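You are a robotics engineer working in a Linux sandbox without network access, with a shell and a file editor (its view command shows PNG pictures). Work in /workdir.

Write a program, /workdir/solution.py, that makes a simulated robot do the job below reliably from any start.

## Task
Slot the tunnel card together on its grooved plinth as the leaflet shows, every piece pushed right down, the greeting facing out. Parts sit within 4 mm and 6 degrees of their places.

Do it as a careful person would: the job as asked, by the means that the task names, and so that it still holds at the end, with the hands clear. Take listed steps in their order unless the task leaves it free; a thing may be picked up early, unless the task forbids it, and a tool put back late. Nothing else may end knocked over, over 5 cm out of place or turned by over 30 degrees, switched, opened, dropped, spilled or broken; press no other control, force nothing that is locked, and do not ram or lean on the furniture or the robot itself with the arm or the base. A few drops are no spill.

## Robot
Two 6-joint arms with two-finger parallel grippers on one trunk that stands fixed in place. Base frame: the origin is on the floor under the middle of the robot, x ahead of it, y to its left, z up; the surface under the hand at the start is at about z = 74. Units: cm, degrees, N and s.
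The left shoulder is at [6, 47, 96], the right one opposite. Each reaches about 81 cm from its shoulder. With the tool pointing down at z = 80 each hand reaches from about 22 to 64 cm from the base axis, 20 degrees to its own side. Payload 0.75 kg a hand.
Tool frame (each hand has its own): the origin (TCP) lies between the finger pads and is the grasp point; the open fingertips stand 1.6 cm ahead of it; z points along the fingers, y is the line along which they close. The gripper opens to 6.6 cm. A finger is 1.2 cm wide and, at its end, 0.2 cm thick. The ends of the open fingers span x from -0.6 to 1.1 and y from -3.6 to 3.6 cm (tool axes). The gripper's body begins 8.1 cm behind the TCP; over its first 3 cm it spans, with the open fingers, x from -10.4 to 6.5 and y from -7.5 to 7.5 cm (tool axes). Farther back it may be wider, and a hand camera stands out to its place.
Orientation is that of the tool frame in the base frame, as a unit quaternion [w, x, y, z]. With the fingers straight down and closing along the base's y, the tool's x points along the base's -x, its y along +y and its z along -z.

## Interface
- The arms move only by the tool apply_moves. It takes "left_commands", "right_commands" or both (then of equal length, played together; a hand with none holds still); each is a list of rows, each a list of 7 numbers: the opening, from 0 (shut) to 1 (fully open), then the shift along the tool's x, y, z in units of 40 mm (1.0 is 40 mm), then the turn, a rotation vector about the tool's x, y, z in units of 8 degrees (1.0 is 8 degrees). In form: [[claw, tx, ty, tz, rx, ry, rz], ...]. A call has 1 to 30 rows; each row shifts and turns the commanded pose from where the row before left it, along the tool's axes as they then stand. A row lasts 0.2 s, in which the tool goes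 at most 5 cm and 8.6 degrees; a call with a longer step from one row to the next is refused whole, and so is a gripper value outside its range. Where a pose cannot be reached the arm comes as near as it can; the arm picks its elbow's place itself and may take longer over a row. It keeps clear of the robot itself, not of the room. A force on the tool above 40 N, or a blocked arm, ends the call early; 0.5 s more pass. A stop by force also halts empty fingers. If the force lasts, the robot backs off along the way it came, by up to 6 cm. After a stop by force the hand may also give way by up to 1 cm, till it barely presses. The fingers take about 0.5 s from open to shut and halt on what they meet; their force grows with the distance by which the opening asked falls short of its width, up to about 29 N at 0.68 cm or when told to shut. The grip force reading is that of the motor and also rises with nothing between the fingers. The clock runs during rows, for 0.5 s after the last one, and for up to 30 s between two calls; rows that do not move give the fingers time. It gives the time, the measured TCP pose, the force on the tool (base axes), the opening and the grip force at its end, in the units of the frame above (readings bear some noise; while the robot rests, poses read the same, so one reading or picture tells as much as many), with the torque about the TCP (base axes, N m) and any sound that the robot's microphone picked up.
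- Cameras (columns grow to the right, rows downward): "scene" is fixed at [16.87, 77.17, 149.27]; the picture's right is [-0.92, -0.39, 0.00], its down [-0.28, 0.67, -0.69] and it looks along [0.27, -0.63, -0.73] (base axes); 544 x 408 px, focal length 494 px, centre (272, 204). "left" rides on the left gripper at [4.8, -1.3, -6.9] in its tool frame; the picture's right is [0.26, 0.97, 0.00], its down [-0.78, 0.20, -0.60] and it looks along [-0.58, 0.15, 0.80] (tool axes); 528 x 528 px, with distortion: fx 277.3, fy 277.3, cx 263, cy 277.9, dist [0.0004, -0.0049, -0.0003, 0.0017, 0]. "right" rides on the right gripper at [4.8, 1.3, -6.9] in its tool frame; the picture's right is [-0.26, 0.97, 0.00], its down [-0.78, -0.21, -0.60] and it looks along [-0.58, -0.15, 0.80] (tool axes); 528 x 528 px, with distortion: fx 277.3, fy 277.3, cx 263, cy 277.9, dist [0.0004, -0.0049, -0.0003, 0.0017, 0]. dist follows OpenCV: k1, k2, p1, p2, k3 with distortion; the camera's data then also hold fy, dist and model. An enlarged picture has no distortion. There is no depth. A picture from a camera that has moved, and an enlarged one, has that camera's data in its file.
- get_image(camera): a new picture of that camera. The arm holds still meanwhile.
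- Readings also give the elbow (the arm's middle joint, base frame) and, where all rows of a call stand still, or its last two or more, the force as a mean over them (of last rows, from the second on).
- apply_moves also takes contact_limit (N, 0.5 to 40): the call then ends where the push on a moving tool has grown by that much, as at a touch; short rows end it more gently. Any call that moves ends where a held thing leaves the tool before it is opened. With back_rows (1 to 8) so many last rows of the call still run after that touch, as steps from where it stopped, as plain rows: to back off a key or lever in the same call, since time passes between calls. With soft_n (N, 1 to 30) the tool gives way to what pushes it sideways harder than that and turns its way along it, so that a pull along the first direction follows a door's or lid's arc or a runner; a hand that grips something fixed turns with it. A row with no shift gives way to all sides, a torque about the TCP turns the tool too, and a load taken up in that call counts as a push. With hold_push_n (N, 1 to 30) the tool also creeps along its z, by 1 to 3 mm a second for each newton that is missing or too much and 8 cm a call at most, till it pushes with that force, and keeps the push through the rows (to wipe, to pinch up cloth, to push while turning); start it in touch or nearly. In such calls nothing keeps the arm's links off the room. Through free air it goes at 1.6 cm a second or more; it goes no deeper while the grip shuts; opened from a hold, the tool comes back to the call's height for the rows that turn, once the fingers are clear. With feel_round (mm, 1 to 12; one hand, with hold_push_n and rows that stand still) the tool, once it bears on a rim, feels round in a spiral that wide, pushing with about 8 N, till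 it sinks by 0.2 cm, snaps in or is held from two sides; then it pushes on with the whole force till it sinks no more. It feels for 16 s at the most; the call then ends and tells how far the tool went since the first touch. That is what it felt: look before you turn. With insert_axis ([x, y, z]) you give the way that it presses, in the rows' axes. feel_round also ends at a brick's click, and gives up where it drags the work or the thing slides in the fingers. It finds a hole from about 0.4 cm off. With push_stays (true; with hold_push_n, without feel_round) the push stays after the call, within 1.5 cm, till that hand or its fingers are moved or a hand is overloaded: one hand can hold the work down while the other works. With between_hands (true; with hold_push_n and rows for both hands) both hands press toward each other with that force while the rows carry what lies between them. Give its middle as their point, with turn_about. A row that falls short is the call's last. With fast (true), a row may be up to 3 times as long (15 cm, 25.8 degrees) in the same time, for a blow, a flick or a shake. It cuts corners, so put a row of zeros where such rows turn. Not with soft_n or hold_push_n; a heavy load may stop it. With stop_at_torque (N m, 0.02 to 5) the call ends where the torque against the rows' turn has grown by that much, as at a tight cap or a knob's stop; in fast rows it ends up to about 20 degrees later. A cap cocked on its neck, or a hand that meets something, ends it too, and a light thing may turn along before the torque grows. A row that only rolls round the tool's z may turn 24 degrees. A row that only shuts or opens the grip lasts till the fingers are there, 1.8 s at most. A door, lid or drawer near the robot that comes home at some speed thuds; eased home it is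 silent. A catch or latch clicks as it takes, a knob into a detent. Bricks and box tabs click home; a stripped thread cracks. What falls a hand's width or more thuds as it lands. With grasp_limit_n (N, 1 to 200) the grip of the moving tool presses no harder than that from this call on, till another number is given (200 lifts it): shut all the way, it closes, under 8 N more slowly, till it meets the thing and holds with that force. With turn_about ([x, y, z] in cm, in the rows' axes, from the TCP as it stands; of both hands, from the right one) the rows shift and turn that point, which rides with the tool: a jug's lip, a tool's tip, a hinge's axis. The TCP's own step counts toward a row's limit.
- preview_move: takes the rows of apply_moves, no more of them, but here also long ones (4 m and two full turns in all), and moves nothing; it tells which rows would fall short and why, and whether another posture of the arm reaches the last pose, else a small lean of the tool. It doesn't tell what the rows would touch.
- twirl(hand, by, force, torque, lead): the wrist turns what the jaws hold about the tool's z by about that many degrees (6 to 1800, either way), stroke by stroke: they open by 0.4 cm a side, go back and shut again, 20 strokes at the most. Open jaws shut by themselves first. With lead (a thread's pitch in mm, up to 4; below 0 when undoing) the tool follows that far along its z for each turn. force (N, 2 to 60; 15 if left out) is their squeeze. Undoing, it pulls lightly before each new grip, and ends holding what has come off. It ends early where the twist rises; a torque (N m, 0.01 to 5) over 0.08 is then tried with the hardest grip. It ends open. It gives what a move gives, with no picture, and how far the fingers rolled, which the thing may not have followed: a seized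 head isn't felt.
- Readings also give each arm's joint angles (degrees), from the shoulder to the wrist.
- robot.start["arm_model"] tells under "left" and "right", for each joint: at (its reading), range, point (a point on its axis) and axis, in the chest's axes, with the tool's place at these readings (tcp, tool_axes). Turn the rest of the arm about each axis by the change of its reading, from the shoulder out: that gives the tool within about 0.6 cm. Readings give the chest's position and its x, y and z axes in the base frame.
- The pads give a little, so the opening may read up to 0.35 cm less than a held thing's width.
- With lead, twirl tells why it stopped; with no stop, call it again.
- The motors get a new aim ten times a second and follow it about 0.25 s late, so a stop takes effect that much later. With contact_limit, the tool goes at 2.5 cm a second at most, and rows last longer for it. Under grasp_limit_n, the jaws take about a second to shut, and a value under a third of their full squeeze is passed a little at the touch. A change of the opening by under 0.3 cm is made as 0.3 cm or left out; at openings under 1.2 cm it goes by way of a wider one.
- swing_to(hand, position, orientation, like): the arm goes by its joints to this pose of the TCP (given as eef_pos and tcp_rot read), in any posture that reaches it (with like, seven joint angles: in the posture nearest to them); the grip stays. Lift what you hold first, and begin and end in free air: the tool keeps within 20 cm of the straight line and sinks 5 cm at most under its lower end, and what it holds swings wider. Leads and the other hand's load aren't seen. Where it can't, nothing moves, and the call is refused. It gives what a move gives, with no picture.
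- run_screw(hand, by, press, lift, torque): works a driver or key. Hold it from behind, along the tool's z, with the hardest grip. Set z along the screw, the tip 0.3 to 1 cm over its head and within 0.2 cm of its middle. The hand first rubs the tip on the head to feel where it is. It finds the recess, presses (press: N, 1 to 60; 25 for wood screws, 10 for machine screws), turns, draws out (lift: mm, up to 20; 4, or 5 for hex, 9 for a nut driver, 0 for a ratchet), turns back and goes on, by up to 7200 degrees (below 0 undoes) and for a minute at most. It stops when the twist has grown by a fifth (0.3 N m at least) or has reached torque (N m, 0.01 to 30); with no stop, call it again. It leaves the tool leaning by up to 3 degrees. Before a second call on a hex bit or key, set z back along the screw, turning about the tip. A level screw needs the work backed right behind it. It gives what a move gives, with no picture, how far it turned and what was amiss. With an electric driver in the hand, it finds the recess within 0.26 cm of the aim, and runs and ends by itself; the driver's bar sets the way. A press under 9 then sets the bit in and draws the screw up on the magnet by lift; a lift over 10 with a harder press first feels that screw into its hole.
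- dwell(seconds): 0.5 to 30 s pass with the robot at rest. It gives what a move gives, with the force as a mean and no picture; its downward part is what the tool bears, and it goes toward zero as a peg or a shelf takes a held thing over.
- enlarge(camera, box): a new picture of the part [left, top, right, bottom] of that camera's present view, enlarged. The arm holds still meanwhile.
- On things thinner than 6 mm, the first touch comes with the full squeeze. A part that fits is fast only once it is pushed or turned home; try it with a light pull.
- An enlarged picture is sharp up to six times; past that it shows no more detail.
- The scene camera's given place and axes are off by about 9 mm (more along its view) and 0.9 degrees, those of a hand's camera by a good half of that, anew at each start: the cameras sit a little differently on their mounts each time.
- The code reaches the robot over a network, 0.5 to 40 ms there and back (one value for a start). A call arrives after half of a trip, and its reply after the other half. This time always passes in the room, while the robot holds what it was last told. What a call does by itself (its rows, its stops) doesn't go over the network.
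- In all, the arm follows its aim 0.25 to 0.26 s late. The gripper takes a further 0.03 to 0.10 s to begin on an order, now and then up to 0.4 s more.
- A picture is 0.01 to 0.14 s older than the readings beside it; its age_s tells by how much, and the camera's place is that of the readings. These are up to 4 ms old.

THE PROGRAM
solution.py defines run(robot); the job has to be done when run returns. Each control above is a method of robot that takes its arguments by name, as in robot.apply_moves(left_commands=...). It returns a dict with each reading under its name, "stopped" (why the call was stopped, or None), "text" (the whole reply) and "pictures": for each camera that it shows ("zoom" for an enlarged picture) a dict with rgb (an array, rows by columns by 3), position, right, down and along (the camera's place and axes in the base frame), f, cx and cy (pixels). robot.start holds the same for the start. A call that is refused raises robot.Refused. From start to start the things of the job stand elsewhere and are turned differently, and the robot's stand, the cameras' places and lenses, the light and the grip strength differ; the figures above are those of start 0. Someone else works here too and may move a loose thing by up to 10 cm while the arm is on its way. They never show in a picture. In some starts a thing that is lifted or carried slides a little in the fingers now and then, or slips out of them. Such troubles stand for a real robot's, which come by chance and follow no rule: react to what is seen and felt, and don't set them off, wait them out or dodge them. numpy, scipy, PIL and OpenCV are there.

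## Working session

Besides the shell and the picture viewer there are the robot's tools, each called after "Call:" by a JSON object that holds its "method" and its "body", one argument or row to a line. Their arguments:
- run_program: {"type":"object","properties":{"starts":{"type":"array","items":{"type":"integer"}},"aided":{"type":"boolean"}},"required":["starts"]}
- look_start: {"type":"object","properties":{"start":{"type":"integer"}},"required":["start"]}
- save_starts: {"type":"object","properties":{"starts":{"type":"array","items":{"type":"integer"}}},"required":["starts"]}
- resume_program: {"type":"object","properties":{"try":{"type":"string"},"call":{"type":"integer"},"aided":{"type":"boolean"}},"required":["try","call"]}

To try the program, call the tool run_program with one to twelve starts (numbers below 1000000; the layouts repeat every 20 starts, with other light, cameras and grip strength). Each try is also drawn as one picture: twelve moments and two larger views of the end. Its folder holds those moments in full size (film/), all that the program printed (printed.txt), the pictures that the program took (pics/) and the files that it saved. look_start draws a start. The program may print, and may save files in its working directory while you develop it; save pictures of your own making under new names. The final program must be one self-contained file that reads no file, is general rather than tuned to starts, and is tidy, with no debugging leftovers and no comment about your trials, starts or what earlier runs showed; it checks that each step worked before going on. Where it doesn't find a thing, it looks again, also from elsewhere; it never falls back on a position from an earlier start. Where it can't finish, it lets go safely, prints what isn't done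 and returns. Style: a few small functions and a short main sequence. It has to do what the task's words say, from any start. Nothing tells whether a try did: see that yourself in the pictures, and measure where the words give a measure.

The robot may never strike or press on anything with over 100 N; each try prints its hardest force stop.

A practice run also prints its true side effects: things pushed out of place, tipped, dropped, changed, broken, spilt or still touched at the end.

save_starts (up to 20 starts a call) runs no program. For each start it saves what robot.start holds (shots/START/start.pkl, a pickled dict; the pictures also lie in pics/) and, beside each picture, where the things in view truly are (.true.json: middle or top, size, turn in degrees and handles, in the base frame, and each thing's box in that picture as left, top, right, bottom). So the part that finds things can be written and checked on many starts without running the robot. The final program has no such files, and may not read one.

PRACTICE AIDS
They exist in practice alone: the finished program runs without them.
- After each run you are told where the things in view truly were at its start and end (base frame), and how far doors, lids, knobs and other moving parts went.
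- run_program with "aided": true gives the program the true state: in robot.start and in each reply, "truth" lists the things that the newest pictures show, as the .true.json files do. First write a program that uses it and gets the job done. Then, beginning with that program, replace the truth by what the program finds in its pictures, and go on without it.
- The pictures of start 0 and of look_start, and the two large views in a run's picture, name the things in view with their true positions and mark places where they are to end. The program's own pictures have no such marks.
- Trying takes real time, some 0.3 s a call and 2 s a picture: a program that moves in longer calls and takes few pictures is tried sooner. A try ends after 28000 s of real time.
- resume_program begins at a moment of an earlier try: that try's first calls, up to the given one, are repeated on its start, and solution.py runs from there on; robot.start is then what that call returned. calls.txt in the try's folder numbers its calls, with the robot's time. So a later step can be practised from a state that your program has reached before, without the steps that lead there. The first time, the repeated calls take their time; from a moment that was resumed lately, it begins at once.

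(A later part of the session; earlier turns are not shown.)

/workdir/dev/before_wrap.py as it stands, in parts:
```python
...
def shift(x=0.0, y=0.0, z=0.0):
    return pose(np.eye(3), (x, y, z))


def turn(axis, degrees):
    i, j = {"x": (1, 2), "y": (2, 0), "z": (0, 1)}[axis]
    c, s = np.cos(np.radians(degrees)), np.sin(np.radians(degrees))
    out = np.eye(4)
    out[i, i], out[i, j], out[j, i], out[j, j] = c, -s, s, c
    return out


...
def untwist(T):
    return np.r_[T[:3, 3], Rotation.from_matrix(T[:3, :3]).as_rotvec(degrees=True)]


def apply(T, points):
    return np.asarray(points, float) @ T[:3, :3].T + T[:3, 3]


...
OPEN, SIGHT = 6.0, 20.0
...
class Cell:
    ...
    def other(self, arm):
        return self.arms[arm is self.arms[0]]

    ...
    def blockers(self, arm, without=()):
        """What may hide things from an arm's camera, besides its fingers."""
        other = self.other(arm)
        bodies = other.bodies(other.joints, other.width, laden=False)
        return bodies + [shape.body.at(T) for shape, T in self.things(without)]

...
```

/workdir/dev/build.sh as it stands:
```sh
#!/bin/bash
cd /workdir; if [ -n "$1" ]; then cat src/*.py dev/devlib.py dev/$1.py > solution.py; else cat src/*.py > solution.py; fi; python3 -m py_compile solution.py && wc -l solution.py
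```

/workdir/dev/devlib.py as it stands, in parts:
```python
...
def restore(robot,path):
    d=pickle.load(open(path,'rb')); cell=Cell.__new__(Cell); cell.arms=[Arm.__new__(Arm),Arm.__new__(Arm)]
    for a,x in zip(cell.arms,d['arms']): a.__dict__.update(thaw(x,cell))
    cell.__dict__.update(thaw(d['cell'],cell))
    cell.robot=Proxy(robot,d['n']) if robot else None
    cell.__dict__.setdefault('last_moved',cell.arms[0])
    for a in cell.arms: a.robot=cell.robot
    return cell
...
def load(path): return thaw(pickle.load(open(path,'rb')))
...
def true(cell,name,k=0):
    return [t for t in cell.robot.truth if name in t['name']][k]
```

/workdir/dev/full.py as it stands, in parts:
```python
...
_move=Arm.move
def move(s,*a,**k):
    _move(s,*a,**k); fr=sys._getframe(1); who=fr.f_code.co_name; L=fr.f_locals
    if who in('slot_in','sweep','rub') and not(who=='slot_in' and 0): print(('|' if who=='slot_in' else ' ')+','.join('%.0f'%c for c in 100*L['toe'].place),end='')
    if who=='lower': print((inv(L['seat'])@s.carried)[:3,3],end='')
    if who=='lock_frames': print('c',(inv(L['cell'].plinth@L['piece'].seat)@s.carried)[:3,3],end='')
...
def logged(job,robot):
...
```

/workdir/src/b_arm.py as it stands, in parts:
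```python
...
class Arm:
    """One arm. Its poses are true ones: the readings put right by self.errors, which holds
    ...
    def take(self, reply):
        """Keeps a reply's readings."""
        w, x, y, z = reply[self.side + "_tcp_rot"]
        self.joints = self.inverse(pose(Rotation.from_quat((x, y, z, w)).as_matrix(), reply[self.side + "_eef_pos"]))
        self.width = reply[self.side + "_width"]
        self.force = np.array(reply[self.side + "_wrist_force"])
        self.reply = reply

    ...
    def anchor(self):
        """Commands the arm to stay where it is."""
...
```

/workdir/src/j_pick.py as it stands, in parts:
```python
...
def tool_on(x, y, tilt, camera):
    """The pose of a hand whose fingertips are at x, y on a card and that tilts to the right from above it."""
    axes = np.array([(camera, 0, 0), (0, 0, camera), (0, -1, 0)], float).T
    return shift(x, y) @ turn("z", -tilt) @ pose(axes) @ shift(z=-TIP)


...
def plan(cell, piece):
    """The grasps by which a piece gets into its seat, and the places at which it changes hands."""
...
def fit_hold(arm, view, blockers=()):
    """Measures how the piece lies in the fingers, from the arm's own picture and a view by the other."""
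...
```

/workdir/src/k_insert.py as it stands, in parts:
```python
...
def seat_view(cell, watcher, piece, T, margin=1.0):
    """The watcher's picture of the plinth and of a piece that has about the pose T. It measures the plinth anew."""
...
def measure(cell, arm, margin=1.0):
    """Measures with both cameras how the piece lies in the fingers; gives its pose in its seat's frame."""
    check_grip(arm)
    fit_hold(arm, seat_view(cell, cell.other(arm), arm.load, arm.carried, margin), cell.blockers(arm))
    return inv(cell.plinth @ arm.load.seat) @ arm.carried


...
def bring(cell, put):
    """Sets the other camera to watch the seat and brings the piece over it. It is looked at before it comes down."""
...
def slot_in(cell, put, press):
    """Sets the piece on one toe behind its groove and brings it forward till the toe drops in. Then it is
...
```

Call:
{"method": "run_program", "body": {
  "starts": [145,146,147,148,149,150,151,152,153,154,155,156]
}}

```text
start 145: the program ran to its end; ended at 1414 s after 668 calls; force stops 0; side effects: none; picture: runs/095_start145/film.png
truly, at the start (base frame, cm): grooved plinth middle [36.1, 3.3, 76.3], turned 101.0 degrees; yellow back panel middle [51.7, 36.2, 80.7], turned -90.0 degrees; purple frame middle [41.9, -27.4, 80.7], turned -90.0 degrees; green frame middle [32.4, 36.2, 80.7], turned -90.0 degrees; pink frame middle [51.4, -27.4, 80.7], turned -90.0 degrees; white frame middle [41.9, 36.2, 80.7], turned -90.0 degrees; slotted strip middle [46.7, 21.2, 76.8], turned -90.0 degrees; slotted strip middle [37.2, 21.2, 76.8], turned -90.0 degrees; orange card butterfly middle [32.7, -24.6, 78.1], turned -90.0 degrees; blue card butterfly middle [32.7, -12.6, 78.1], turned -90.0 degrees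; greeting plaque middle [44.7, -12.4, 76.9], turned -90.0 degrees; grey project board middle [41.7, 4.4, 75.1], turned -90.0 degrees
truly, at the end (base frame, cm): grooved plinth middle [34.6, 0.9, 76.3], turned -94.0 degrees; yellow back panel middle [40.4, 0.5, 81.9], turned -94.0 degrees; purple frame middle [38.4, 0.7, 81.9], turned -94.0 degrees; green frame middle [36.4, 0.8, 81.9], turned -94.0 degrees; pink frame middle [34.5, 1.0, 81.9], turned -94.0 degrees; white frame middle [32.5, 1.1, 81.9], turned -94.0 degrees; slotted strip middle [36.1, -4.3, 87.3], turned 176.0 degrees; slotted strip middle [36.8, 6.0, 87.3], turned -5.0 degrees; orange card butterfly middle [30.9, 6.5, 79.3], turned -94.0 degrees; blue card butterfly middle [30.0, -4.1, 79.3], turned -93.0 degrees; greeting plaque middle [28.5, 1.4, 78.1], turned -94.0 degrees

start 146: the program ran to its end; ended at 1196 s after 599 calls; force stops 0; side effects: none; picture: runs/095_start146/film.png
truly, at the start (base frame, cm): grooved plinth middle [38.4, 9.2, 76.3], turned -90.0 degrees; yellow back panel middle [47.6, 40.9, 80.7], turned -90.0 degrees; purple frame middle [37.4, -22.6, 80.7], turned -90.0 degrees; green frame middle [28.4, 41.1, 80.7], turned -90.0 degrees; pink frame middle [46.8, -22.6, 80.7], turned -90.0 degrees; white frame middle [37.8, 41.0, 80.7], turned -90.0 degrees; slotted strip middle [42.5, 26.0, 76.8], turned -90.0 degrees; slotted strip middle [33.0, 26.1, 76.8], turned -90.0 degrees; orange card butterfly middle [28.2, -19.7, 78.1], turned -90.0 degrees; blue card butterfly middle [28.3, -7.7, 78.1], turned -90.0 degrees; greeting plaque middle [40.3, -7.6, 76.9], turned -90.0 degrees; grey project board middle [37.4, 9.2, 75.1], turned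 -90.0 degrees; tunnel card leaflet middle [63.8, 7.3, 87.3], turned -93.0 degrees
truly, at the end (base frame, cm): grooved plinth middle [36.3, 6.3, 76.3], turned -86.0 degrees; yellow back panel middle [42.1, 6.7, 81.9], turned -86.0 degrees; purple frame middle [40.1, 6.5, 81.9], turned -86.0 degrees; green frame middle [38.1, 6.4, 81.9], turned -86.0 degrees; pink frame middle [36.1, 6.3, 81.9], turned -86.0 degrees; white frame middle [34.1, 6.1, 81.9], turned -86.0 degrees; slotted strip middle [38.4, 1.3, 87.3], turned 4.0 degrees; slotted strip middle [37.7, 11.6, 87.3], turned 4.0 degrees; orange card butterfly middle [31.7, 11.3, 79.3], turned -87.0 degrees; blue card butterfly middle [32.4, 0.8, 79.3], turned -86.0 degrees; greeting plaque middle [30.1, 5.9, 78.1], turned -86.0 degrees; grey project board middle [37.3, 9.3, 75.1], turned -90.0 degrees

start 147: the program ran to its end; ended at 1280 s after 616 calls; force stops 0; side effects: none; picture: runs/095_start147/film.png
truly, at the start (base frame, cm): grooved plinth middle [40.5, 17.9, 76.3], turned 170.0 degrees; yellow back panel middle [51.4, 51.0, 80.7], turned -91.0 degrees; purple frame middle [40.9, -12.5, 80.7], turned -91.0 degrees; green frame middle [32.1, 51.2, 80.7], turned -91.0 degrees; pink frame middle [50.4, -12.6, 80.7], turned -91.0 degrees; white frame middle [41.6, 51.1, 80.7], turned -91.0 degrees; slotted strip middle [46.2, 36.1, 76.8], turned -91.0 degrees; slotted strip middle [36.7, 36.2, 76.8], turned -91.0 degrees; orange card butterfly middle [31.8, -9.6, 78.1], turned -91.0 degrees; blue card butterfly middle [31.9, 2.4, 78.1], turned -91.0 degrees; greeting plaque middle [43.9, 2.5, 76.9], turned -91.0 degrees; grey project board middle [41.1, 19.3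, 75.1], turned -91.0 degrees
truly, at the end (base frame, cm): grooved plinth middle [35.9, 16.6, 76.3], turned -89.0 degrees; yellow back panel middle [41.7, 16.7, 81.9], turned -89.0 degrees; purple frame middle [39.7, 16.7, 81.9], turned -89.0 degrees; green frame middle [37.7, 16.6, 81.9], turned -89.0 degrees; pink frame middle [35.7, 16.6, 81.9], turned -89.0 degrees; white frame middle [33.7, 16.6, 81.9], turned -89.0 degrees; slotted strip middle [37.8, 11.4, 87.3], turned -179.0 degrees; slotted strip middle [37.6, 21.8, 87.3], turned -179.0 degrees; orange card butterfly middle [31.6, 21.8, 79.3], turned -89.0 degrees; blue card butterfly middle [31.8, 11.2, 79.3], turned -89.0 degrees; greeting plaque middle [29.7, 16.4, 78.1], turned -89.0 degrees; grey project board middle [40.8, 19.4, 75.1], turned -91.0 degrees

start 148: the program ran to its end; ended at 1279 s after 636 calls; force stops 0; side effects: none; picture: runs/095_start148/film.png
truly, at the start (base frame, cm): grooved plinth middle [40.8, 12.0, 76.3], turned -173.0 degrees; yellow back panel middle [46.8, 45.0, 80.7], turned -90.0 degrees; purple frame middle [36.9, -18.5, 80.7], turned -90.0 degrees; green frame middle [27.5, 45.1, 80.7], turned -90.0 degrees; pink frame middle [46.4, -18.6, 80.7], turned -90.0 degrees; white frame middle [37.0, 45.1, 80.7], turned -90.0 degrees; slotted strip middle [41.8, 30.0, 76.8], turned -90.0 degrees; slotted strip middle [32.3, 30.1, 76.8], turned -90.0 degrees; orange card butterfly middle [27.7, -15.7, 78.1], turned -90.0 degrees; blue card butterfly middle [27.7, -3.7, 78.1], turned -90.0 degrees; greeting plaque middle [39.7, -3.6, 76.9], turned -90.0 degrees; grey project board middle [36.8, 13.3, 75.1], turned -90.0 degrees
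truly, at the end (base frame, cm): grooved plinth middle [31.5, 9.5, 76.3], turned -88.0 degrees; yellow back panel middle [37.3, 9.8, 81.9], turned -88.0 degrees; purple frame middle [35.3, 9.7, 81.9], turned -88.0 degrees; green frame middle [33.3, 9.6, 81.9], turned -88.0 degrees; pink frame middle [31.3, 9.5, 81.9], turned -88.0 degrees; white frame middle [29.3, 9.4, 81.9], turned -88.0 degrees; slotted strip middle [33.5, 4.4, 87.3], turned 2.0 degrees; slotted strip middle [33.1, 14.8, 87.3], turned 2.0 degrees; orange card butterfly middle [27.1, 14.6, 79.3], turned -88.0 degrees; blue card butterfly middle [27.5, 4.1, 79.3], turned -88.0 degrees; greeting plaque middle [25.3, 9.3, 78.1], turned -88.0 degrees; grey project board middle [36.5, 13.2, 75.1], turned -90.0 degrees

start 149: the program ran to its end; ended at 1125 s after 570 calls; force stops 0; side effects: none; picture: runs/095_start149/film.png
truly, at the start (base frame, cm): grooved plinth middle [38.0, 2.9, 76.3], turned -90.0 degrees; yellow back panel middle [47.0, 34.8, 80.7], turned -90.0 degrees; purple frame middle [37.3, -28.9, 80.7], turned -90.0 degrees; green frame middle [27.7, 34.7, 80.7], turned -90.0 degrees; pink frame middle [46.8, -28.8, 80.7], turned -90.0 degrees; white frame middle [37.2, 34.7, 80.7], turned -90.0 degrees; slotted strip middle [42.0, 19.7, 76.8], turned -90.0 degrees; slotted strip middle [32.5, 19.7, 76.8], turned -90.0 degrees; orange card butterfly middle [28.1, -26.1, 78.1], turned -90.0 degrees; blue card butterfly middle [28.0, -14.1, 78.1], turned -90.0 degrees; greeting plaque middle [40.0, -13.9, 76.9], turned -90.0 degrees; grey project board middle [37.0, 2.9, 75.1], turned -90.0 degrees; tunnel card leaflet middle [65.1, 3.2, 87.3],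 turned -85.0 degrees
truly, at the end (base frame, cm): grooved plinth middle [35.2, 1.2, 76.3], turned -91.0 degrees; yellow back panel middle [41.0, 1.2, 81.9], turned -91.0 degrees; purple frame middle [39.0, 1.2, 81.9], turned -91.0 degrees; green frame middle [37.0, 1.3, 81.9], turned -91.0 degrees; pink frame middle [35.0, 1.3, 81.9], turned -91.0 degrees; white frame middle [33.0, 1.3, 81.9], turned -91.0 degrees; slotted strip middle [36.9, -3.9, 87.3], turned -1.0 degrees; slotted strip middle [37.0, 6.4, 87.3], turned -1.0 degrees; orange card butterfly middle [31.0, 6.6, 79.3], turned -91.0 degrees; blue card butterfly middle [30.9, -4.0, 79.3], turned -90.0 degrees; greeting plaque middle [29.0, 1.4, 78.1], turned -91.0 degrees

start 150: the program ran to its end; ended at 2155 s after 1015 calls; force stops 0; side effects: layer white on the floor; picture: runs/095_start150/film.png
truly, at the start (base frame, cm): grooved plinth middle [45.2, 19.2, 76.3], turned -10.0 degrees; yellow back panel middle [51.5, 50.9, 80.7], turned -91.0 degrees; purple frame middle [40.1, -12.4, 80.7], turned -91.0 degrees; green frame middle [32.3, 51.4, 80.7], turned -91.0 degrees; pink frame middle [49.6, -12.7, 80.7], turned -91.0 degrees; white frame middle [41.7, 51.2, 80.7], turned -91.0 degrees; slotted strip middle [46.2, 36.0, 76.8], turned -91.0 degrees; slotted strip middle [36.7, 36.3, 76.8], turned -91.0 degrees; orange card butterfly middle [31.0, -9.4, 78.1], turned -91.0 degrees; blue card butterfly middle [31.3, 2.6, 78.1], turned -91.0 degrees; greeting plaque middle [43.3, 2.5, 76.9], turned -91.0 degrees; grey project board middle [40.7, 19.4, 75.1], turned -91.0 degrees; tunnel card leaflet middle [71.6, 13.6, 87.3], turned -93.0 degrees
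truly, at the end (base frame, cm): grooved plinth middle [33.3, 16.5, 76.3], turned -89.0 degrees; yellow back panel middle [39.1, 16.5, 81.9], turned -89.0 degrees; purple frame middle [37.1, 16.4, 81.9], turned -89.0 degrees; green frame middle [35.2, 16.4, 81.9], turned -89.0 degrees; pink frame middle [33.1, 16.4, 81.9], turned -89.0 degrees; white frame middle [17.0, 37.1, 0.1], turned -100.0 degrees; slotted strip middle [46.0, 35.9, 76.8], turned -92.0 degrees; slotted strip middle [36.5, 36.2, 76.8], turned -92.0 degrees; orange card butterfly middle [30.6, -9.4, 78.1], turned -92.0 degrees; blue card butterfly middle [31.0, 2.6, 78.1], turned -92.0 degrees; greeting plaque middle [43.0, 2.4, 76.9], turned -92.0 degrees; grey project board middle [40.5, 19.3, 75.1], turned -92.0 degrees
Setback: the white frame does not find its groove.
Setback: the white frame does not find its groove.
Setback: the white frame does not find its groove.
Setback: the left arm was held up: stopped in row 23 (left hand): the held thing left the tool; the commanded pose is now the measured one.
Setback: the white frame is not in its holder.
Setback: the white frame is not in its holder.
Not done: white frame, left strip, right strip, orange butterfly, blue butterfly, greeting plaque

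start 151: the program ran to its end; ended at 1398 s after 659 calls; force stops 0; side effects: none; picture: runs/095_start151/film.png
truly, at the start (base frame, cm): grooved plinth middle [44.9, 13.4, 76.3], turned -9.0 degrees; yellow back panel middle [57.7, 45.1, 80.7], turned -91.0 degrees; purple frame middle [47.4, -18.4, 80.7], turned -91.0 degrees; green frame middle [38.4, 45.3, 80.7], turned -91.0 degrees; pink frame middle [56.8, -18.5, 80.7], turned -91.0 degrees; white frame middle [47.9, 45.2, 80.7], turned -91.0 degrees; slotted strip middle [52.6, 30.1, 76.8], turned -91.0 degrees; slotted strip middle [43.1, 30.2, 76.8], turned -91.0 degrees; orange card butterfly middle [38.2, -15.5, 78.1], turned -91.0 degrees; blue card butterfly middle [38.3, -3.5, 78.1], turned -91.0 degrees; greeting plaque middle [50.3, -3.4, 76.9], turned -91.0 degrees; grey project board middle [47.4, 13.4, 75.1], turned -91.0 degrees
truly, at the end (base frame, cm): grooved plinth middle [40.5, 10.7, 76.3], turned -91.0 degrees; yellow back panel middle [46.3, 10.7, 81.9], turned -91.0 degrees; purple frame middle [44.3, 10.8, 81.9], turned -91.0 degrees; green frame middle [42.3, 10.8, 81.9], turned -91.0 degrees; pink frame middle [40.3, 10.8, 81.9], turned -91.0 degrees; white frame middle [38.3, 10.8, 81.9], turned -91.0 degrees; slotted strip middle [42.2, 5.6, 87.3], turned 179.0 degrees; slotted strip middle [42.4, 15.9, 87.3], turned 179.0 degrees; orange card butterfly middle [36.4, 16.2, 79.3], turned -91.0 degrees; blue card butterfly middle [36.2, 5.6, 79.3], turned -91.0 degrees; greeting plaque middle [34.2, 10.9, 78.1], turned -91.0 degrees; grey project board middle [47.3, 13.4, 75.1], turned -90.0 degrees
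Setback: the plinth is not where it was.
Setback: no clear way for the right arm.

start 152: the program ran to its end; ended at 1346 s after 647 calls; force stops 0; side effects: none; picture: runs/095_start152/film.png
truly, at the start (base frame, cm): grooved plinth middle [39.9, 9.6, 76.3], turned 27.0 degrees; yellow back panel middle [47.2, 41.1, 80.7], turned -91.0 degrees; purple frame middle [36.1, -22.3, 80.7], turned -91.0 degrees; green frame middle [27.9, 41.5, 80.7], turned -91.0 degrees; pink frame middle [45.5, -22.5, 80.7], turned -91.0 degrees; white frame middle [37.3, 41.3, 80.7], turned -91.0 degrees; slotted strip middle [41.8, 26.2, 76.8], turned -91.0 degrees; slotted strip middle [32.3, 26.4, 76.8], turned -91.0 degrees; orange card butterfly middle [26.9, -19.3, 78.1], turned -91.0 degrees; blue card butterfly middle [27.1, -7.3, 78.1], turned -91.0 degrees; greeting plaque middle [39.1, -7.4, 76.9], turned -91.0 degrees; grey project board middle [36.5, 9.5, 75.1], turned -91.0 degrees; tunnel card leaflet middle [64.4, 7.8, 87.3], turned -95.0 degrees
truly, at the end (base frame, cm): grooved plinth middle [34.8, 6.4, 76.3], turned -92.0 degrees; yellow back panel middle [40.6, 6.2, 81.9], turned -92.0 degrees; purple frame middle [38.6, 6.3, 81.9], turned -92.0 degrees; green frame middle [36.6, 6.3, 81.9], turned -92.0 degrees; pink frame middle [34.6, 6.4, 81.9], turned -92.0 degrees; white frame middle [32.6, 6.5, 81.9], turned -92.0 degrees; slotted strip middle [36.5, 1.2, 87.3], turned -2.0 degrees; slotted strip middle [36.8, 11.5, 87.3], turned -2.0 degrees; orange card butterfly middle [30.9, 11.9, 79.3], turned -92.0 degrees; blue card butterfly middle [30.5, 1.4, 79.3], turned -92.0 degrees; greeting plaque middle [28.6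, 6.7, 78.1], turned -92.0 degrees; grey project board middle [36.4, 9.5, 75.1], turned -91.0 degrees

start 153: the program ran to its end; ended at 1312 s after 653 calls; force stops 0; side effects: none; picture: runs/095_start153/film.png
truly, at the start (base frame, cm): grooved plinth middle [45.7, 2.8, 76.3], turned 161.0 degrees; yellow back panel middle [58.0, 35.3, 80.7], turned -90.0 degrees; purple frame middle [48.2, -28.3, 80.7], turned -90.0 degrees; green frame middle [38.7, 35.3, 80.7], turned -90.0 degrees; pink frame middle [57.7, -28.3, 80.7], turned -90.0 degrees; white frame middle [48.2, 35.3, 80.7], turned -90.0 degrees; slotted strip middle [53.0, 20.3, 76.8], turned -90.0 degrees; slotted strip middle [43.5, 20.3, 76.8], turned -90.0 degrees; orange card butterfly middle [39.0, -25.5, 78.1], turned -90.0 degrees; blue card butterfly middle [39.0, -13.5, 78.1], turned -90.0 degrees; greeting plaque middle [51.0, -13.3, 76.9], turned -90.0 degrees; grey project board middle [48.0, 3.5, 75.1], turned -90.0 degrees
truly, at the end (base frame, cm): grooved plinth middle [42.1, 0.2, 76.3], turned -90.0 degrees; yellow back panel middle [47.9, 0.2, 81.9], turned -90.0 degrees; purple frame middle [45.9, 0.2, 81.9], turned -90.0 degrees; green frame middle [43.9, 0.2, 81.9], turned -90.0 degrees; pink frame middle [41.9, 0.3, 81.9], turned -90.0 degrees; white frame middle [39.9, 0.3, 81.9], turned -90.0 degrees; slotted strip middle [43.9, 5.4, 87.3], turned 0.0 degrees; slotted strip middle [43.9, -4.9, 87.3], turned 0.0 degrees; orange card butterfly middle [37.8, 5.6, 79.3], turned -90.0 degrees; blue card butterfly middle [37.9, -5.1, 79.3], turned -89.0 degrees; greeting plaque middle [35.9, 0.2, 78.1], turned -90.0 degrees

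start 154: the program ran to its end; ended at 1145 s after 588 calls; force stops 0; side effects: none; picture: runs/095_start154/film.png
truly, at the start (base frame, cm): grooved plinth middle [38.0, -1.0, 76.3], turned -90.0 degrees; yellow back panel middle [47.1, 30.7, 80.7], turned -90.0 degrees; purple frame middle [37.2, -32.8, 80.7], turned -90.0 degrees; green frame middle [27.8, 30.8, 80.7], turned -90.0 degrees; pink frame middle [46.6, -32.9, 80.7], turned -90.0 degrees; white frame middle [37.3, 30.8, 80.7], turned -90.0 degrees; slotted strip middle [42.1, 15.7, 76.8], turned -90.0 degrees; slotted strip middle [32.6, 15.8, 76.8], turned -90.0 degrees; orange card butterfly middle [27.9, -30.0, 78.1], turned -90.0 degrees; blue card butterfly middle [28.0, -18.0, 78.1], turned -90.0 degrees; greeting plaque middle [40.0, -17.9, 76.9], turned -90.0 degrees; grey project board middle [37.0, -1.0, 75.1], turned -90.0 degrees; tunnel card leaflet middle [67.1, -4.8, 87.3], turned -98.0 degrees
truly, at the end (base frame, cm): grooved plinth middle [34.8, -0.3, 76.3], turned -91.0 degrees; yellow back panel middle [40.6, -0.3, 81.9], turned -91.0 degrees; purple frame middle [38.6, -0.3, 81.9], turned -91.0 degrees; green frame middle [36.6, -0.3, 81.9], turned -91.0 degrees; pink frame middle [34.6, -0.2, 81.9], turned -91.0 degrees; white frame middle [32.6, -0.2, 81.9], turned -91.0 degrees; slotted strip middle [36.5, -5.4, 87.3], turned -1.0 degrees; slotted strip middle [36.7, 4.9, 87.3], turned -1.0 degrees; orange card butterfly middle [30.7, 5.2, 79.3], turned -91.0 degrees; blue card butterfly middle [30.5, -5.4, 79.3], turned -91.0 degrees; greeting plaque middle [28.6, -0.1, 78.1], turned -91.0 degrees

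start 155: the program ran to its end; ended at 1408 s after 680 calls; force stops 0; side effects: none; picture: runs/095_start155/film.png
truly, at the start (base frame, cm): grooved plinth middle [38.4, 13.3, 76.3], turned 160.0 degrees; yellow back panel middle [53.0, 45.3, 80.7], turned -90.0 degrees; purple frame middle [43.2, -18.3, 80.7], turned -90.0 degrees; green frame middle [33.7, 45.3, 80.7], turned -90.0 degrees; pink frame middle [52.7, -18.3, 80.7], turned -90.0 degrees; white frame middle [43.2, 45.3, 80.7], turned -90.0 degrees; slotted strip middle [48.0, 30.3, 76.8], turned -90.0 degrees; slotted strip middle [38.5, 30.3, 76.8], turned -90.0 degrees; orange card butterfly middle [34.0, -15.5, 78.1], turned -90.0 degrees; blue card butterfly middle [34.0, -3.5, 78.1], turned -90.0 degrees; greeting plaque middle [46.0, -3.3, 76.9], turned -90.0 degrees; grey project board middle [43.0, 13.5, 75.1], turned -90.0 degrees; tunnel card leaflet middle [71.6, 10.5, 87.3], turned -95.0 degrees
truly, at the end (base frame, cm): grooved plinth middle [36.4, 10.6, 76.3], turned -90.0 degrees; yellow back panel middle [42.3, 10.5, 81.9], turned -90.0 degrees; purple frame middle [40.3, 10.5, 81.9], turned -90.0 degrees; green frame middle [38.3, 10.5, 81.9], turned -90.0 degrees; pink frame middle [36.3, 10.5, 81.9], turned -90.0 degrees; white frame middle [34.3, 10.6, 81.9], turned -90.0 degrees; slotted strip middle [38.3, 15.7, 87.3], turned 180.0 degrees; slotted strip middle [38.2, 5.3, 87.3], turned 0.0 degrees; orange card butterfly middle [32.2, 15.9, 79.3], turned -90.0 degrees; blue card butterfly middle [32.2, 5.3, 79.3], turned -89.0 degrees; greeting plaque middle [30.3, 10.6, 78.1], turned -90.0 degrees; grey project board middle [42.8, 13.5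, 75.1], turned -90.0 degrees

start 156: the program ran to its end; ended at 1216 s after 625 calls; force stops 0; side effects: none; picture: runs/095_start156/film.png
truly, at the start (base frame, cm): grooved plinth middle [41.1, -0.1, 76.3], turned -80.0 degrees; yellow back panel middle [53.0, 30.3, 80.7], turned -90.0 degrees; purple frame middle [43.2, -33.3, 80.7], turned -90.0 degrees; green frame middle [33.7, 30.3, 80.7], turned -90.0 degrees; pink frame middle [52.7, -33.3, 80.7], turned -90.0 degrees; white frame middle [43.2, 30.3, 80.7], turned -90.0 degrees; slotted strip middle [48.0, 15.3, 76.8], turned -90.0 degrees; slotted strip middle [38.5, 15.3, 76.8], turned -90.0 degrees; orange card butterfly middle [34.0, -30.5, 78.1], turned -90.0 degrees; blue card butterfly middle [34.0, -18.5, 78.1], turned -90.0 degrees; greeting plaque middle [46.0, -18.3, 76.9], turned -90.0 degrees; grey project board middle [43.0, -1.5, 75.1], turned -90.0 degrees; tunnel card leaflet middle [69.6, -5.6, 87.3], turned -90.0 degrees
truly, at the end (base frame, cm): grooved plinth middle [37.2, -0.6, 76.3], turned -90.0 degrees; yellow back panel middle [43.0, -0.6, 81.9], turned -90.0 degrees; purple frame middle [41.0, -0.5, 81.9], turned -90.0 degrees; green frame middle [39.0, -0.5, 81.9], turned -90.0 degrees; pink frame middle [37.0, -0.5, 81.9], turned -91.0 degrees; white frame middle [35.0, -0.5, 81.9], turned -91.0 degrees; slotted strip middle [39.1, 4.6, 87.3], turned 0.0 degrees; slotted strip middle [39.0, -5.7, 87.3], turned -1.0 degrees; orange card butterfly middle [33.1, 4.8, 79.3], turned -90.0 degrees; blue card butterfly middle [33.0, -5.8, 79.3], turned -90.0 degrees; greeting plaque middle [31.0, -0.6, 78.1], turned -90.0 degrees
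Setback: the plinth is not where it was.
```

```bash
cd /workdir && dev/build.sh full
```

```text
1814 solution.py
```

Call:
{"method": "run_program", "body": {
  "starts": [150,151,156],
  "aided": true
}}

```text
start 150: the program ran to its end; ended at 1313 s after 670 calls; force stops 0; side effects: none; picture: runs/096_start150/film.png
truly, at the start (base frame, cm): grooved plinth middle [45.2, 19.2, 76.3], turned -10.0 degrees; yellow back panel middle [51.5, 50.9, 80.7], turned -91.0 degrees; purple frame middle [40.1, -12.4, 80.7], turned -91.0 degrees; green frame middle [32.3, 51.4, 80.7], turned -91.0 degrees; pink frame middle [49.6, -12.7, 80.7], turned -91.0 degrees; white frame middle [41.7, 51.2, 80.7], turned -91.0 degrees; slotted strip middle [46.2, 36.0, 76.8], turned -91.0 degrees; slotted strip middle [36.7, 36.3, 76.8], turned -91.0 degrees; orange card butterfly middle [31.0, -9.4, 78.1], turned -91.0 degrees; blue card butterfly middle [31.3, 2.6, 78.1], turned -91.0 degrees; greeting plaque middle [43.3, 2.5, 76.9], turned -91.0 degrees; grey project board middle [40.7, 19.4, 75.1], turned -91.0 degrees; tunnel card leaflet middle [71.6, 13.6, 87.3], turned -93.0 degrees
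truly, at the end (base frame, cm): grooved plinth middle [32.2, 15.4, 76.3], turned -97.0 degrees; yellow back panel middle [38.0, 14.8, 81.9], turned -97.0 degrees; purple frame middle [36.0, 15.0, 81.9], turned -97.0 degrees; green frame middle [34.0, 15.3, 81.9], turned -97.0 degrees; pink frame middle [32.0, 15.5, 81.9], turned -97.0 degrees; white frame middle [30.0, 15.7, 81.9], turned -97.0 degrees; slotted strip middle [33.4, 10.1, 87.3], turned -7.0 degrees; slotted strip middle [34.6, 20.4, 87.3], turned -7.0 degrees; orange card butterfly middle [28.7, 21.2, 79.3], turned -97.0 degrees; blue card butterfly middle [27.4, 10.7, 79.3], turned -97.0 degrees; greeting plaque middle [26.0, 16.1, 78.1], turned -97.0 degrees; grey project board middle [40.4, 19.3, 75.1], turned -92.0 degrees

yel 0.12 pur 0.07 gre 0.12 pin 0.08 whi 0.04 lef 0.12 rig 0.05 ora 0.04 blu 0.05 gre 0.07

start 151: the program ran to its end; ended at 1237 s after 619 calls; force stops 0; side effects: none; picture: runs/096_start151/film.png
truly, at the start (base frame, cm): grooved plinth middle [44.9, 13.4, 76.3], turned -9.0 degrees; yellow back panel middle [57.7, 45.1, 80.7], turned -91.0 degrees; purple frame middle [47.4, -18.4, 80.7], turned -91.0 degrees; green frame middle [38.4, 45.3, 80.7], turned -91.0 degrees; pink frame middle [56.8, -18.5, 80.7], turned -91.0 degrees; white frame middle [47.9, 45.2, 80.7], turned -91.0 degrees; slotted strip middle [52.6, 30.1, 76.8], turned -91.0 degrees; slotted strip middle [43.1, 30.2, 76.8], turned -91.0 degrees; orange card butterfly middle [38.2, -15.5, 78.1], turned -91.0 degrees; blue card butterfly middle [38.3, -3.5, 78.1], turned -91.0 degrees; greeting plaque middle [50.3, -3.4, 76.9], turned -91.0 degrees; grey project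 board middle [47.4, 13.4, 75.1], turned -91.0 degrees
truly, at the end (base frame, cm): grooved plinth middle [41.3, 10.5, 76.3], turned -89.0 degrees; yellow back panel middle [47.1, 10.7, 81.9], turned -89.0 degrees; purple frame middle [45.1, 10.7, 81.9], turned -89.0 degrees; green frame middle [43.1, 10.6, 81.9], turned -89.0 degrees; pink frame middle [41.1, 10.6, 81.9], turned -89.0 degrees; white frame middle [39.1, 10.6, 81.9], turned -89.0 degrees; slotted strip middle [43.0, 15.8, 87.3], turned 1.0 degrees; slotted strip middle [43.2, 5.5, 87.3], turned -179.0 degrees; orange card butterfly middle [37.0, 15.8, 79.3], turned -89.0 degrees; blue card butterfly middle [37.2, 5.1, 79.3], turned -89.0 degrees; greeting plaque middle [35.1, 10.5, 78.1], turned -89.0 degrees

yel 0.10 pur 0.13 gre 0.07 pin 0.10 whi 0.14 lef 0.13 rig 0.11 ora 0.07 blu 0.03 gre 0.11

start 156: the program ran to its end; ended at 1189 s after 607 calls; force stops 0; side effects: none; picture: runs/096_start156/film.png
truly, at the start (base frame, cm): grooved plinth middle [41.1, -0.1, 76.3], turned -80.0 degrees; yellow back panel middle [53.0, 30.3, 80.7], turned -90.0 degrees; purple frame middle [43.2, -33.3, 80.7], turned -90.0 degrees; green frame middle [33.7, 30.3, 80.7], turned -90.0 degrees; pink frame middle [52.7, -33.3, 80.7], turned -90.0 degrees; white frame middle [43.2, 30.3, 80.7], turned -90.0 degrees; slotted strip middle [48.0, 15.3, 76.8], turned -90.0 degrees; slotted strip middle [38.5, 15.3, 76.8], turned -90.0 degrees; orange card butterfly middle [34.0, -30.5, 78.1], turned -90.0 degrees; blue card butterfly middle [34.0, -18.5, 78.1], turned -90.0 degrees; greeting plaque middle [46.0, -18.3, 76.9], turned -90.0 degrees; grey project board middle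 [43.0, -1.5, 75.1], turned -90.0 degrees; tunnel card leaflet middle [69.6, -5.6, 87.3], turned -90.0 degrees
truly, at the end (base frame, cm): grooved plinth middle [37.9, -0.5, 76.3], turned -89.0 degrees; yellow back panel middle [43.7, -0.3, 81.9], turned -89.0 degrees; purple frame middle [41.7, -0.3, 81.9], turned -89.0 degrees; green frame middle [39.7, -0.4, 81.9], turned -89.0 degrees; pink frame middle [37.7, -0.4, 81.9], turned -89.0 degrees; white frame middle [35.7, -0.4, 81.9], turned -89.0 degrees; slotted strip middle [39.7, -5.5, 87.3], turned 1.0 degrees; slotted strip middle [39.6, 4.8, 87.3], turned -179.0 degrees; orange card butterfly middle [33.7, 4.8, 79.3], turned -89.0 degrees; blue card butterfly middle [33.8, -5.8, 79.3], turned -89.0 degrees; greeting plaque middle [31.7, -0.6, 78.1], turned -89.0 degrees

yel 0.10 pur 0.13 gre 0.07 pin 0.10 whi 0.14 lef 0.13 rig 0.14 ora 0.12 blu 0.07 gre 0.01
```

View /workdir/runs/095_start150/film.png

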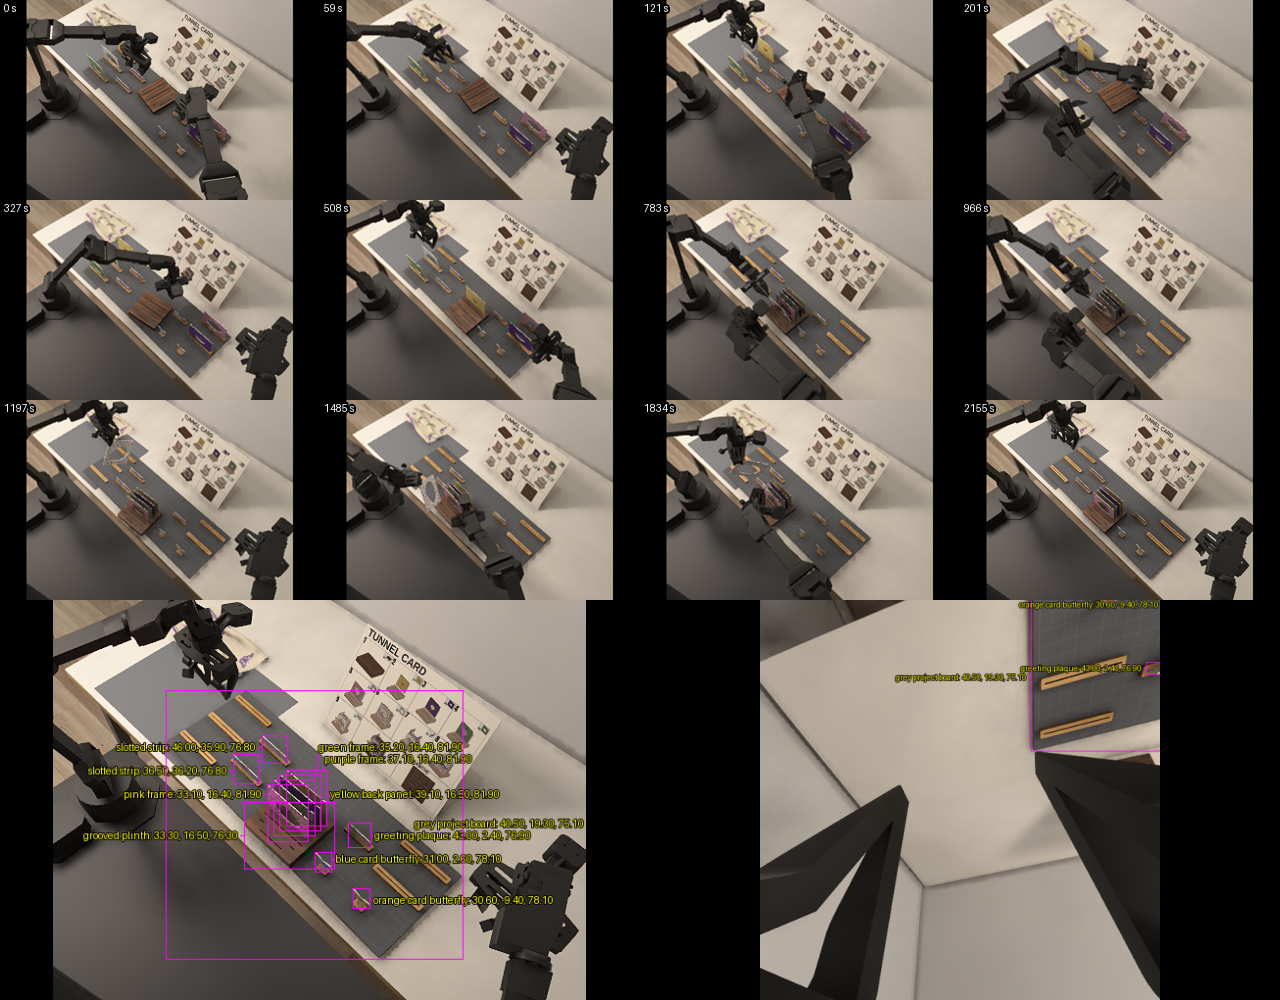

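```bash
cd /workdir/runs/095_start150 && grep enlarge calls.txt | awk '{print $1":"$2}' | tr '\n' ' ' | cut -c1-4000; echo; ls pics/*zoom.png | wc -l; grep -c enlarge calls.txt; ls pics/*zoom.png | tail -3; grep -v -E "apply_moves$|enlarge$" calls.txt; grep -A14 "== white" ../096_start150/log.txt | cut -c1-260; head -5 ../096_start150/log.txt
```

```text
4:9.4 6:16.5 8:21.3 10:25.0 12:31.8 14:36.2 16:40.1 18:46.1 20:52.4 23:65.9 25:70.0 27:73.7 29:77.5 31:82.4 34:93.6 36:97.5 38:101.4 40:106.0 42:110.2 44:113.8 46:117.5 48:120.5 51:132.7 53:135.8 55:139.2 57:142.5 59:148.7 63:161.1 65:166.0 68:176.0 72:194.9 78:202.5 83:222.0 88:238.2 91:241.3 95:256.0 100:275.3 103:278.3 107:292.1 112:311.1 117:317.3 121:331.6 126:350.2 131:356.3 135:370.1 137:374.0 140:386.1 143:397.0 156:425.4 159:430.6 160:430.7 163:433.7 164:433.8 194:465.8 195:465.9 199:471.2 203:486.5 214:513.6 217:521.0 218:521.1 221:524.4 222:524.5 236:541.0 237:541.1 241:546.1 245:563.8 257:590.2 261:601.8 262:601.9 265:604.8 266:604.9 297:638.1 298:638.2 302:642.4 306:657.9 316:683.6 320:692.1 321:692.2 324:695.2 325:695.3 341:714.7 342:714.8 346:720.2 350:736.5 360:760.2 363:767.0 364:767.1 367:770.0 368:770.2 397:800.8 398:800.9 424:826.7 425:826.8 452:854.5 453:854.6 482:884.0 483:884.1 489:905.8 491:912.1 494:921.8 497:933.0 501:944.1 502:944.2 505:947.2 506:947.2 535:976.8 536:976.9 564:1005.4 565:1005.5 593:1034.9 594:1035.0 621:1063.8 622:1063.8 628:1085.3 630:1088.6 633:1095.5 637:1116.8 640:1119.7 644:1137.2 650:1166.8 653:1169.9 658:1186.2 662:1207.4 665:1210.4 669:1224.8 673:1246.9 676:1250.0 681:1268.1 685:1288.6 688:1291.5 694:1314.1 698:1336.0 702:1340.5 708:1364.3 713:1390.2 716:1393.3 721:1412.0 726:1438.2 729:1441.3 735:1460.6 739:1481.8 742:1484.9 748:1506.2 752:1528.5 755:1531.5 761:1553.2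 765:1574.7 768:1577.8 774:1600.0 778:1621.7 781:1624.7 787:1648.2 789:1652.0 793:1663.3 794:1663.4 797:1668.3 798:1668.4 824:1695.6 825:1695.7 846:1720.1 847:1720.2 850:1723.3 851:1723.4 871:1746.5 872:1746.6 875:1749.6 876:1749.7 898:1775.3 899:1775.3 902:1778.3 903:1778.4 910:1805.3 913:1823.3 917:1841.5 921:1859.5 924:1862.5 929:1879.7 934:1905.4 937:1908.5 943:1931.5 952:1964.8 954:1969.5 958:1982.4 963:2002.1 967:2006.6 971:2021.2 976:2040.1 980:2044.8 985:2062.9 987:2066.9 991:2079.8 994:2091.7 996:2096.8 998:2101.8 1002:2113.2 1004:2118.4 1007:2128.5 1010:2139.2 1012:2143.9 1014:2149.4 

200
200
pics/988_zoom.png
pics/993_zoom.png
pics/998_zoom.png
947 1952.7 s swing_to
== white frame waiting l-4.8/-45h 0.48 -1 0 376
L 0.93 [ 0.06  0.04 -0.01  0.16  0.02 -0.38]
L 0.83 [-0.01  0.06  0.03  3.77 -0.06 -0.02]
settle [0.2  0.   0.68] 2 [0.06 0.1  0.11]
settle [-0.2   0.11 -0.32] 2 [ 0.05 -0.03 -0.03]
closed [ 0.06 -0.02  0.01] 0.14 388
P 0.98 0.89 [-0.01 -0.02  0.01] P 0.97 0.88 [0.   0.   0.02] 0.71 0.70 0.71 d [ 0.07 -0.03 -0.    0.43 -0.29 -0.76] at [-0.4   7.99 -0.19  8.72 -1.35 10.84] 395
P 0.97 0.88 [ 0.   -0.01  0.03] 0.72 0.72 0.71 d [-0.01  0.   -0.   -0.02 -0.03  0.02] at [-0.36  3.88 -0.1   7.49 -0.76 11.74] 399
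 20,8,-34 20,7,-26 18,4,-18 19,2,-5 19,1,-1 20,-1,6 20,-2,13 20,-4,22 23,-2,25 23,-3,24 25,-5,40 25,-5,44 21,-6,55 21,-8,68 23,-8,79 24,-8,79 19,-10,90 9,-24,120|-4,-45,47|2,-56,32|2,-59,15|-12,-54,-0|-15,-60,-7P 0.82 0.69 [-0.08 -0.12  0.02] 0.70 0.65 0.65 d 
|6,-116,-14CATCH True
P 0.93 0.78 [ 0.01  0.05 -0.25] 0.62 0.63 d [-0.01  0.03  0.01 -1.71  0.1  -0.  ] INSPECT [-0.01  0.03  0.03 -0.01  0.03  0.  ] seated 433
CHECKPOINT left 433

== left strip waiting l-0.6/+10c 0.45 0 0 433
L 0.71 [ 0.04 -0.17 -0.02  0.23  0.   -0.26]
cal
61
[-0.02  0.12  0.07 -0.08  0.05  0.01 -0.04  0.17 -0.45  1.75 -1.53 -0.75 -0.11 -0.12  0.13 -0.41 -0.06  0.02]
[ 0.02 -0.12  0.12 -0.15  0.04 -0.01 -0.17  0.03  0.11 -1.01 -0.41  1.17 -0.37 -0.05  0.1  -0.33 -0.3  -0.08]
board [ 41.35  19.19 -91.92] 0.78
```

```bash
cd /workdir && (cat dev/full.py; cat <<'EOF'
PEEK=[True]; NS=[0]
_move2=Arm.move
def move2(s,*a,**k):
    fr=sys._getframe(1); who=fr.f_code.co_name; L=fr.f_locals
    _move(s,*a,**k)
    if who in('slot_in','sweep','rub'):
        toe=L['toe']; print(('|' if who=='slot_in' else ' ')+','.join('%.0f'%c for c in 100*toe.place),end='')
        NS[0]+=1
        if who=='sweep' and PEEK[0] and NS[0]%3==0:
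            cell=CELL[0]; hold=s.hold.copy(); P=cell.plinth.copy(); out=sys.stdout; sys.stdout=open(os.devnull,'w')
            try:
                fit_hold(s,seat_view(cell,cell.other(s),s.load,s.carried),cell.blockers(s))
                real=apply(inv(cell.plinth@s.load.seat)@s.carried,toe.point)-toe.point-(0,s.load.depth,0)
                msg=f" <real {real} dhold {untwist(inv(hold)@s.hold)[3:]} plinth {untwist(inv(P)@cell.plinth)[[0,1,5]]} press {toe.press:.2f} n{cell.robot.n}>\n"
            except Trouble as e: msg=f' <{e}>\n'
            sys.stdout=out; print(msg,end=''); s.hold=hold; cell.plinth=P
Arm.move=move2
def run(robot):
    def job():
        cell=restore(robot,'/workdir/runs/096_start150/ck_white.pkl'); PROXY[:]=[cell.robot]; CELL[:]=[cell]; cell.robot.n=360
        cell.robot.get_image(camera='scene'); t=true(cell,'plinth'); print(t)
        cell.plinth=shift(t['centre'][0]+.6,t['centre'][1]-.1,77.5)@turn('z',t['yaw']-.5)
        L,R=cell.arms; piece=cell.pieces[4]
        for a in cell.arms: a.take(robot.start); a.anchor()
        L.opening=0; R.opening=OPEN; L.load=piece; piece.state='held'
        L.hold=inv(tool_on(-4.8,9.5,-45,-1))
        chain,_=plan(cell,piece); put=chain[-1]; piece.seat=put.seat
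        bring(cell,put)
        for press in (0.19,0.28):
            if slot_in(cell,put,press): break
            L.move(shift(z=1.5)@L.tool,step=0.4); measure(cell,L)
    logged(job,robot)
EOF
) > dev/r150.py && dev/build.sh r150
```

```text
1846 solution.py
```

Call:
{"method": "resume_program", "body": {
  "try": "095_start150",
  "call": 360,
  "aided": true
}}

```text
start 150: the program ran to its end; ended at 848 s after 108 calls; force stops 0; side effects: layer white is still touched; picture: runs/097_start150/film.png
truly, at the start (base frame, cm): grooved plinth middle [45.2, 19.2, 76.3], turned -10.0 degrees; yellow back panel middle [51.5, 50.9, 80.7], turned -91.0 degrees; purple frame middle [40.1, -12.4, 80.7], turned -91.0 degrees; green frame middle [32.3, 51.4, 80.7], turned -91.0 degrees; pink frame middle [49.6, -12.7, 80.7], turned -91.0 degrees; white frame middle [41.7, 51.2, 80.7], turned -91.0 degrees; slotted strip middle [46.2, 36.0, 76.8], turned -91.0 degrees; slotted strip middle [36.7, 36.3, 76.8], turned -91.0 degrees; orange card butterfly middle [31.0, -9.4, 78.1], turned -91.0 degrees; blue card butterfly middle [31.3, 2.6, 78.1], turned -91.0 degrees; greeting plaque middle [43.3, 2.5, 76.9], turned -91.0 degrees; grey project board middle [40.7, 19.4, 75.1], turned -91.0 degrees; tunnel card leaflet middle [71.6, 13.6, 87.3], turned -93.0 degrees
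truly, at the end (base frame, cm): grooved plinth middle [33.4, 15.3, 76.3], turned -92.0 degrees; yellow back panel middle [39.2, 15.2, 81.9], turned -92.0 degrees; purple frame middle [37.2, 15.2, 81.9], turned -92.0 degrees; green frame middle [35.4, 15.3, 81.9], turned -92.0 degrees; pink frame middle [33.2, 15.4, 81.9], turned -92.0 degrees; white frame middle [30.8, 16.5, 86.2], turned -86.0 degrees; slotted strip middle [46.0, 35.9, 76.8], turned -92.0 degrees; slotted strip middle [36.5, 36.2, 76.8], turned -92.0 degrees; orange card butterfly middle [30.6, -9.4, 78.1], turned -92.0 degrees; blue card butterfly middle [31.0, 2.6, 78.1], turned -92.0 degrees; greeting plaque middle [43.0, 2.4, 76.9], turned -92.0 degrees; grey project board middle [40.5, 19.3, 75.1], turned -92.0 degrees; tunnel card leaflet middle [71.6, 13.6, 87.3], turned -93.0 degrees

yel 0.10 pur 0.03 gre 0.21[-0.07  0.2   0.  ] t3 pin 0.09 whi 4.46 t15 y6 lef 19.03 y-90 rig 28.17 y-90 ora 30.19 blu 7.90 gre 20.57
```

```bash
cd /workdir && cut -c1-300 runs/097_start150/log.txt
```

```text
{'name': 'grooved plinth', 'centre': [33.5, 15.4, 76.3], 'size': [16.0, 15.0, 2.4], 'yaw': -92.0, 'tilt': 0, 'foot_top_z': [75.1, 77.5]}

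== white frame held l-4.8/-45h 0.44 -1 0 363
P 0.87 0.67 [ 0.07 -0.06 -0.13] P 0.93 0.79 [ 0.01  0.01 -0.  ] 0.76 0.77 0.76 d [ 0.12  0.   -0.01  0.39 -0.39  0.06] at [-0.39  6.83  0.24  6.53 -0.83 11.33] 369
P 0.94 0.79 [-0.01  0.    0.01] 0.73 0.73 0.72 d [-0.03  0.01  0.01  0.01  0.03 -0.  ] at [-0.43  2.99  0.19  6.21 -0.32 11.42] 373
 24,10,-61 25,6,-36 28,7,-38 <real [ 0.12  0.01 -0.54] dhold [ 0.66  0.05 -0.82] plinth [-0.02 -0.01 -0.05] press 0.21 n384>
 28,2,-21 28,-0,-9 27,-2,-1 <real [ 0.14  0.01 -0.56] dhold [ 2.9   0.47 -0.64] plinth [-0.01 -0.01 -0.05] press 0.22 n389>
 28,-2,4 29,-2,11 29,-3,14 <real [ 0.15  0.01 -0.51] dhold [ 3.51  0.55 -0.61] plinth [-0.01 -0.01 -0.04] press 0.24 n394>
 29,-2,21 30,-5,35 32,-5,37 <real [ 0.17  0.02 -0.45] dhold [ 4.56  0.72 -0.45] plinth [-0.   -0.01 -0.03] press 0.25 n399>
 32,-6,49 34,-7,61 32,-8,75 <real [ 0.18  0.01 -0.38] dhold [ 6.55  0.11 -0.26] plinth [ 0.   -0.02 -0.01] press 0.27 n404>
 32,-9,79 33,-8,91 36,-6,90 <real [ 0.2   0.01 -0.31] dhold [6.58 0.23 0.03] plinth [ 0.   -0.02  0.01] press 0.28 n409>
 33,-8,104 35,-8,116 35,-7,119 <real [ 0.22  0.02 -0.2 ] dhold [7.73 0.84 0.5 ] plinth [ 0.   -0.03  0.05] press 0.30 n414>
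 34,-7,124 35,-7,130CATCH False
P 0.91 0.73 [ 0.01 -0.04  0.08] 0.73 0.73 0.73 d [ 0.01  0.   -0.    0.12  0.1   0.75] at [ 0.3   4.39  0.32  0.88  6.07 13.78] 420
 33,8,-60 <real [ 0.18 -0.01 -0.45] dhold [-1.29 -0.23 -0.35] plinth [ 0.01  0.02 -0.02] press 0.29 n428>
 37,4,-42 36,2,-27 36,-1,-17 <real [ 0.25  0.01 -0.49] dhold [ 1.63  0.16 -0.26] plinth [ 0.01  0.02 -0.02] press 0.30 n433>
 35,-2,-11 36,-3,-2 36,-3,-0 <real [ 0.26  0.   -0.5 ] dhold [ 2.54  0.38 -0.26] plinth [ 0.02  0.01 -0.02] press 0.32 n438>
 37,-6,19 35,-7,23 36,-9,36 <real [ 0.29  0.01 -0.45] dhold [ 4.59  0.78 -0.04] plinth [ 0.02  0.01 -0.03] press 0.33 n443>
 37,-8,38 38,-9,54 33,-9,52 <real [ 0.08 -0.01 -0.35] dhold [5.21 1.15 0.29] plinth [-0.01  0.01  0.01] press 0.35 n448>
 29,-10,67 29,-11,69 30,-12,85 <real [ 0.31  0.01 -0.31] dhold [6.77 0.6  1.02] plinth [-0.01  0.    0.03] press 0.36 n453>
 32,-12,88 33,-11,100 28,-11,103 <real [ 0.33  0.   -0.23] dhold [7.11 1.27 1.46] plinth [-0.01 -0.01  0.04] press 0.38 n458>
 25,-13,121 25,-13,122 27,-13,129 <the white frame is not seen in the fingers>
CATCH False
P 0.87 0.62 [ 0.   -0.02  0.08] 0.72 0.72 0.72 d [0.02 0.12 0.   0.14 0.04 2.27] at [ 0.42  4.59  0.33  0.66  6.35 15.24] 467
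REPORT yel 0.10 pur 0.03 gre 0.21[-0.07  0.2   0.  ] t3 pin 0.09 whi 4.46 t15 y6 lef 19.03 y-90 rig 28.17 y-90 ora 30.19 blu 7.90 gre 20.57
```

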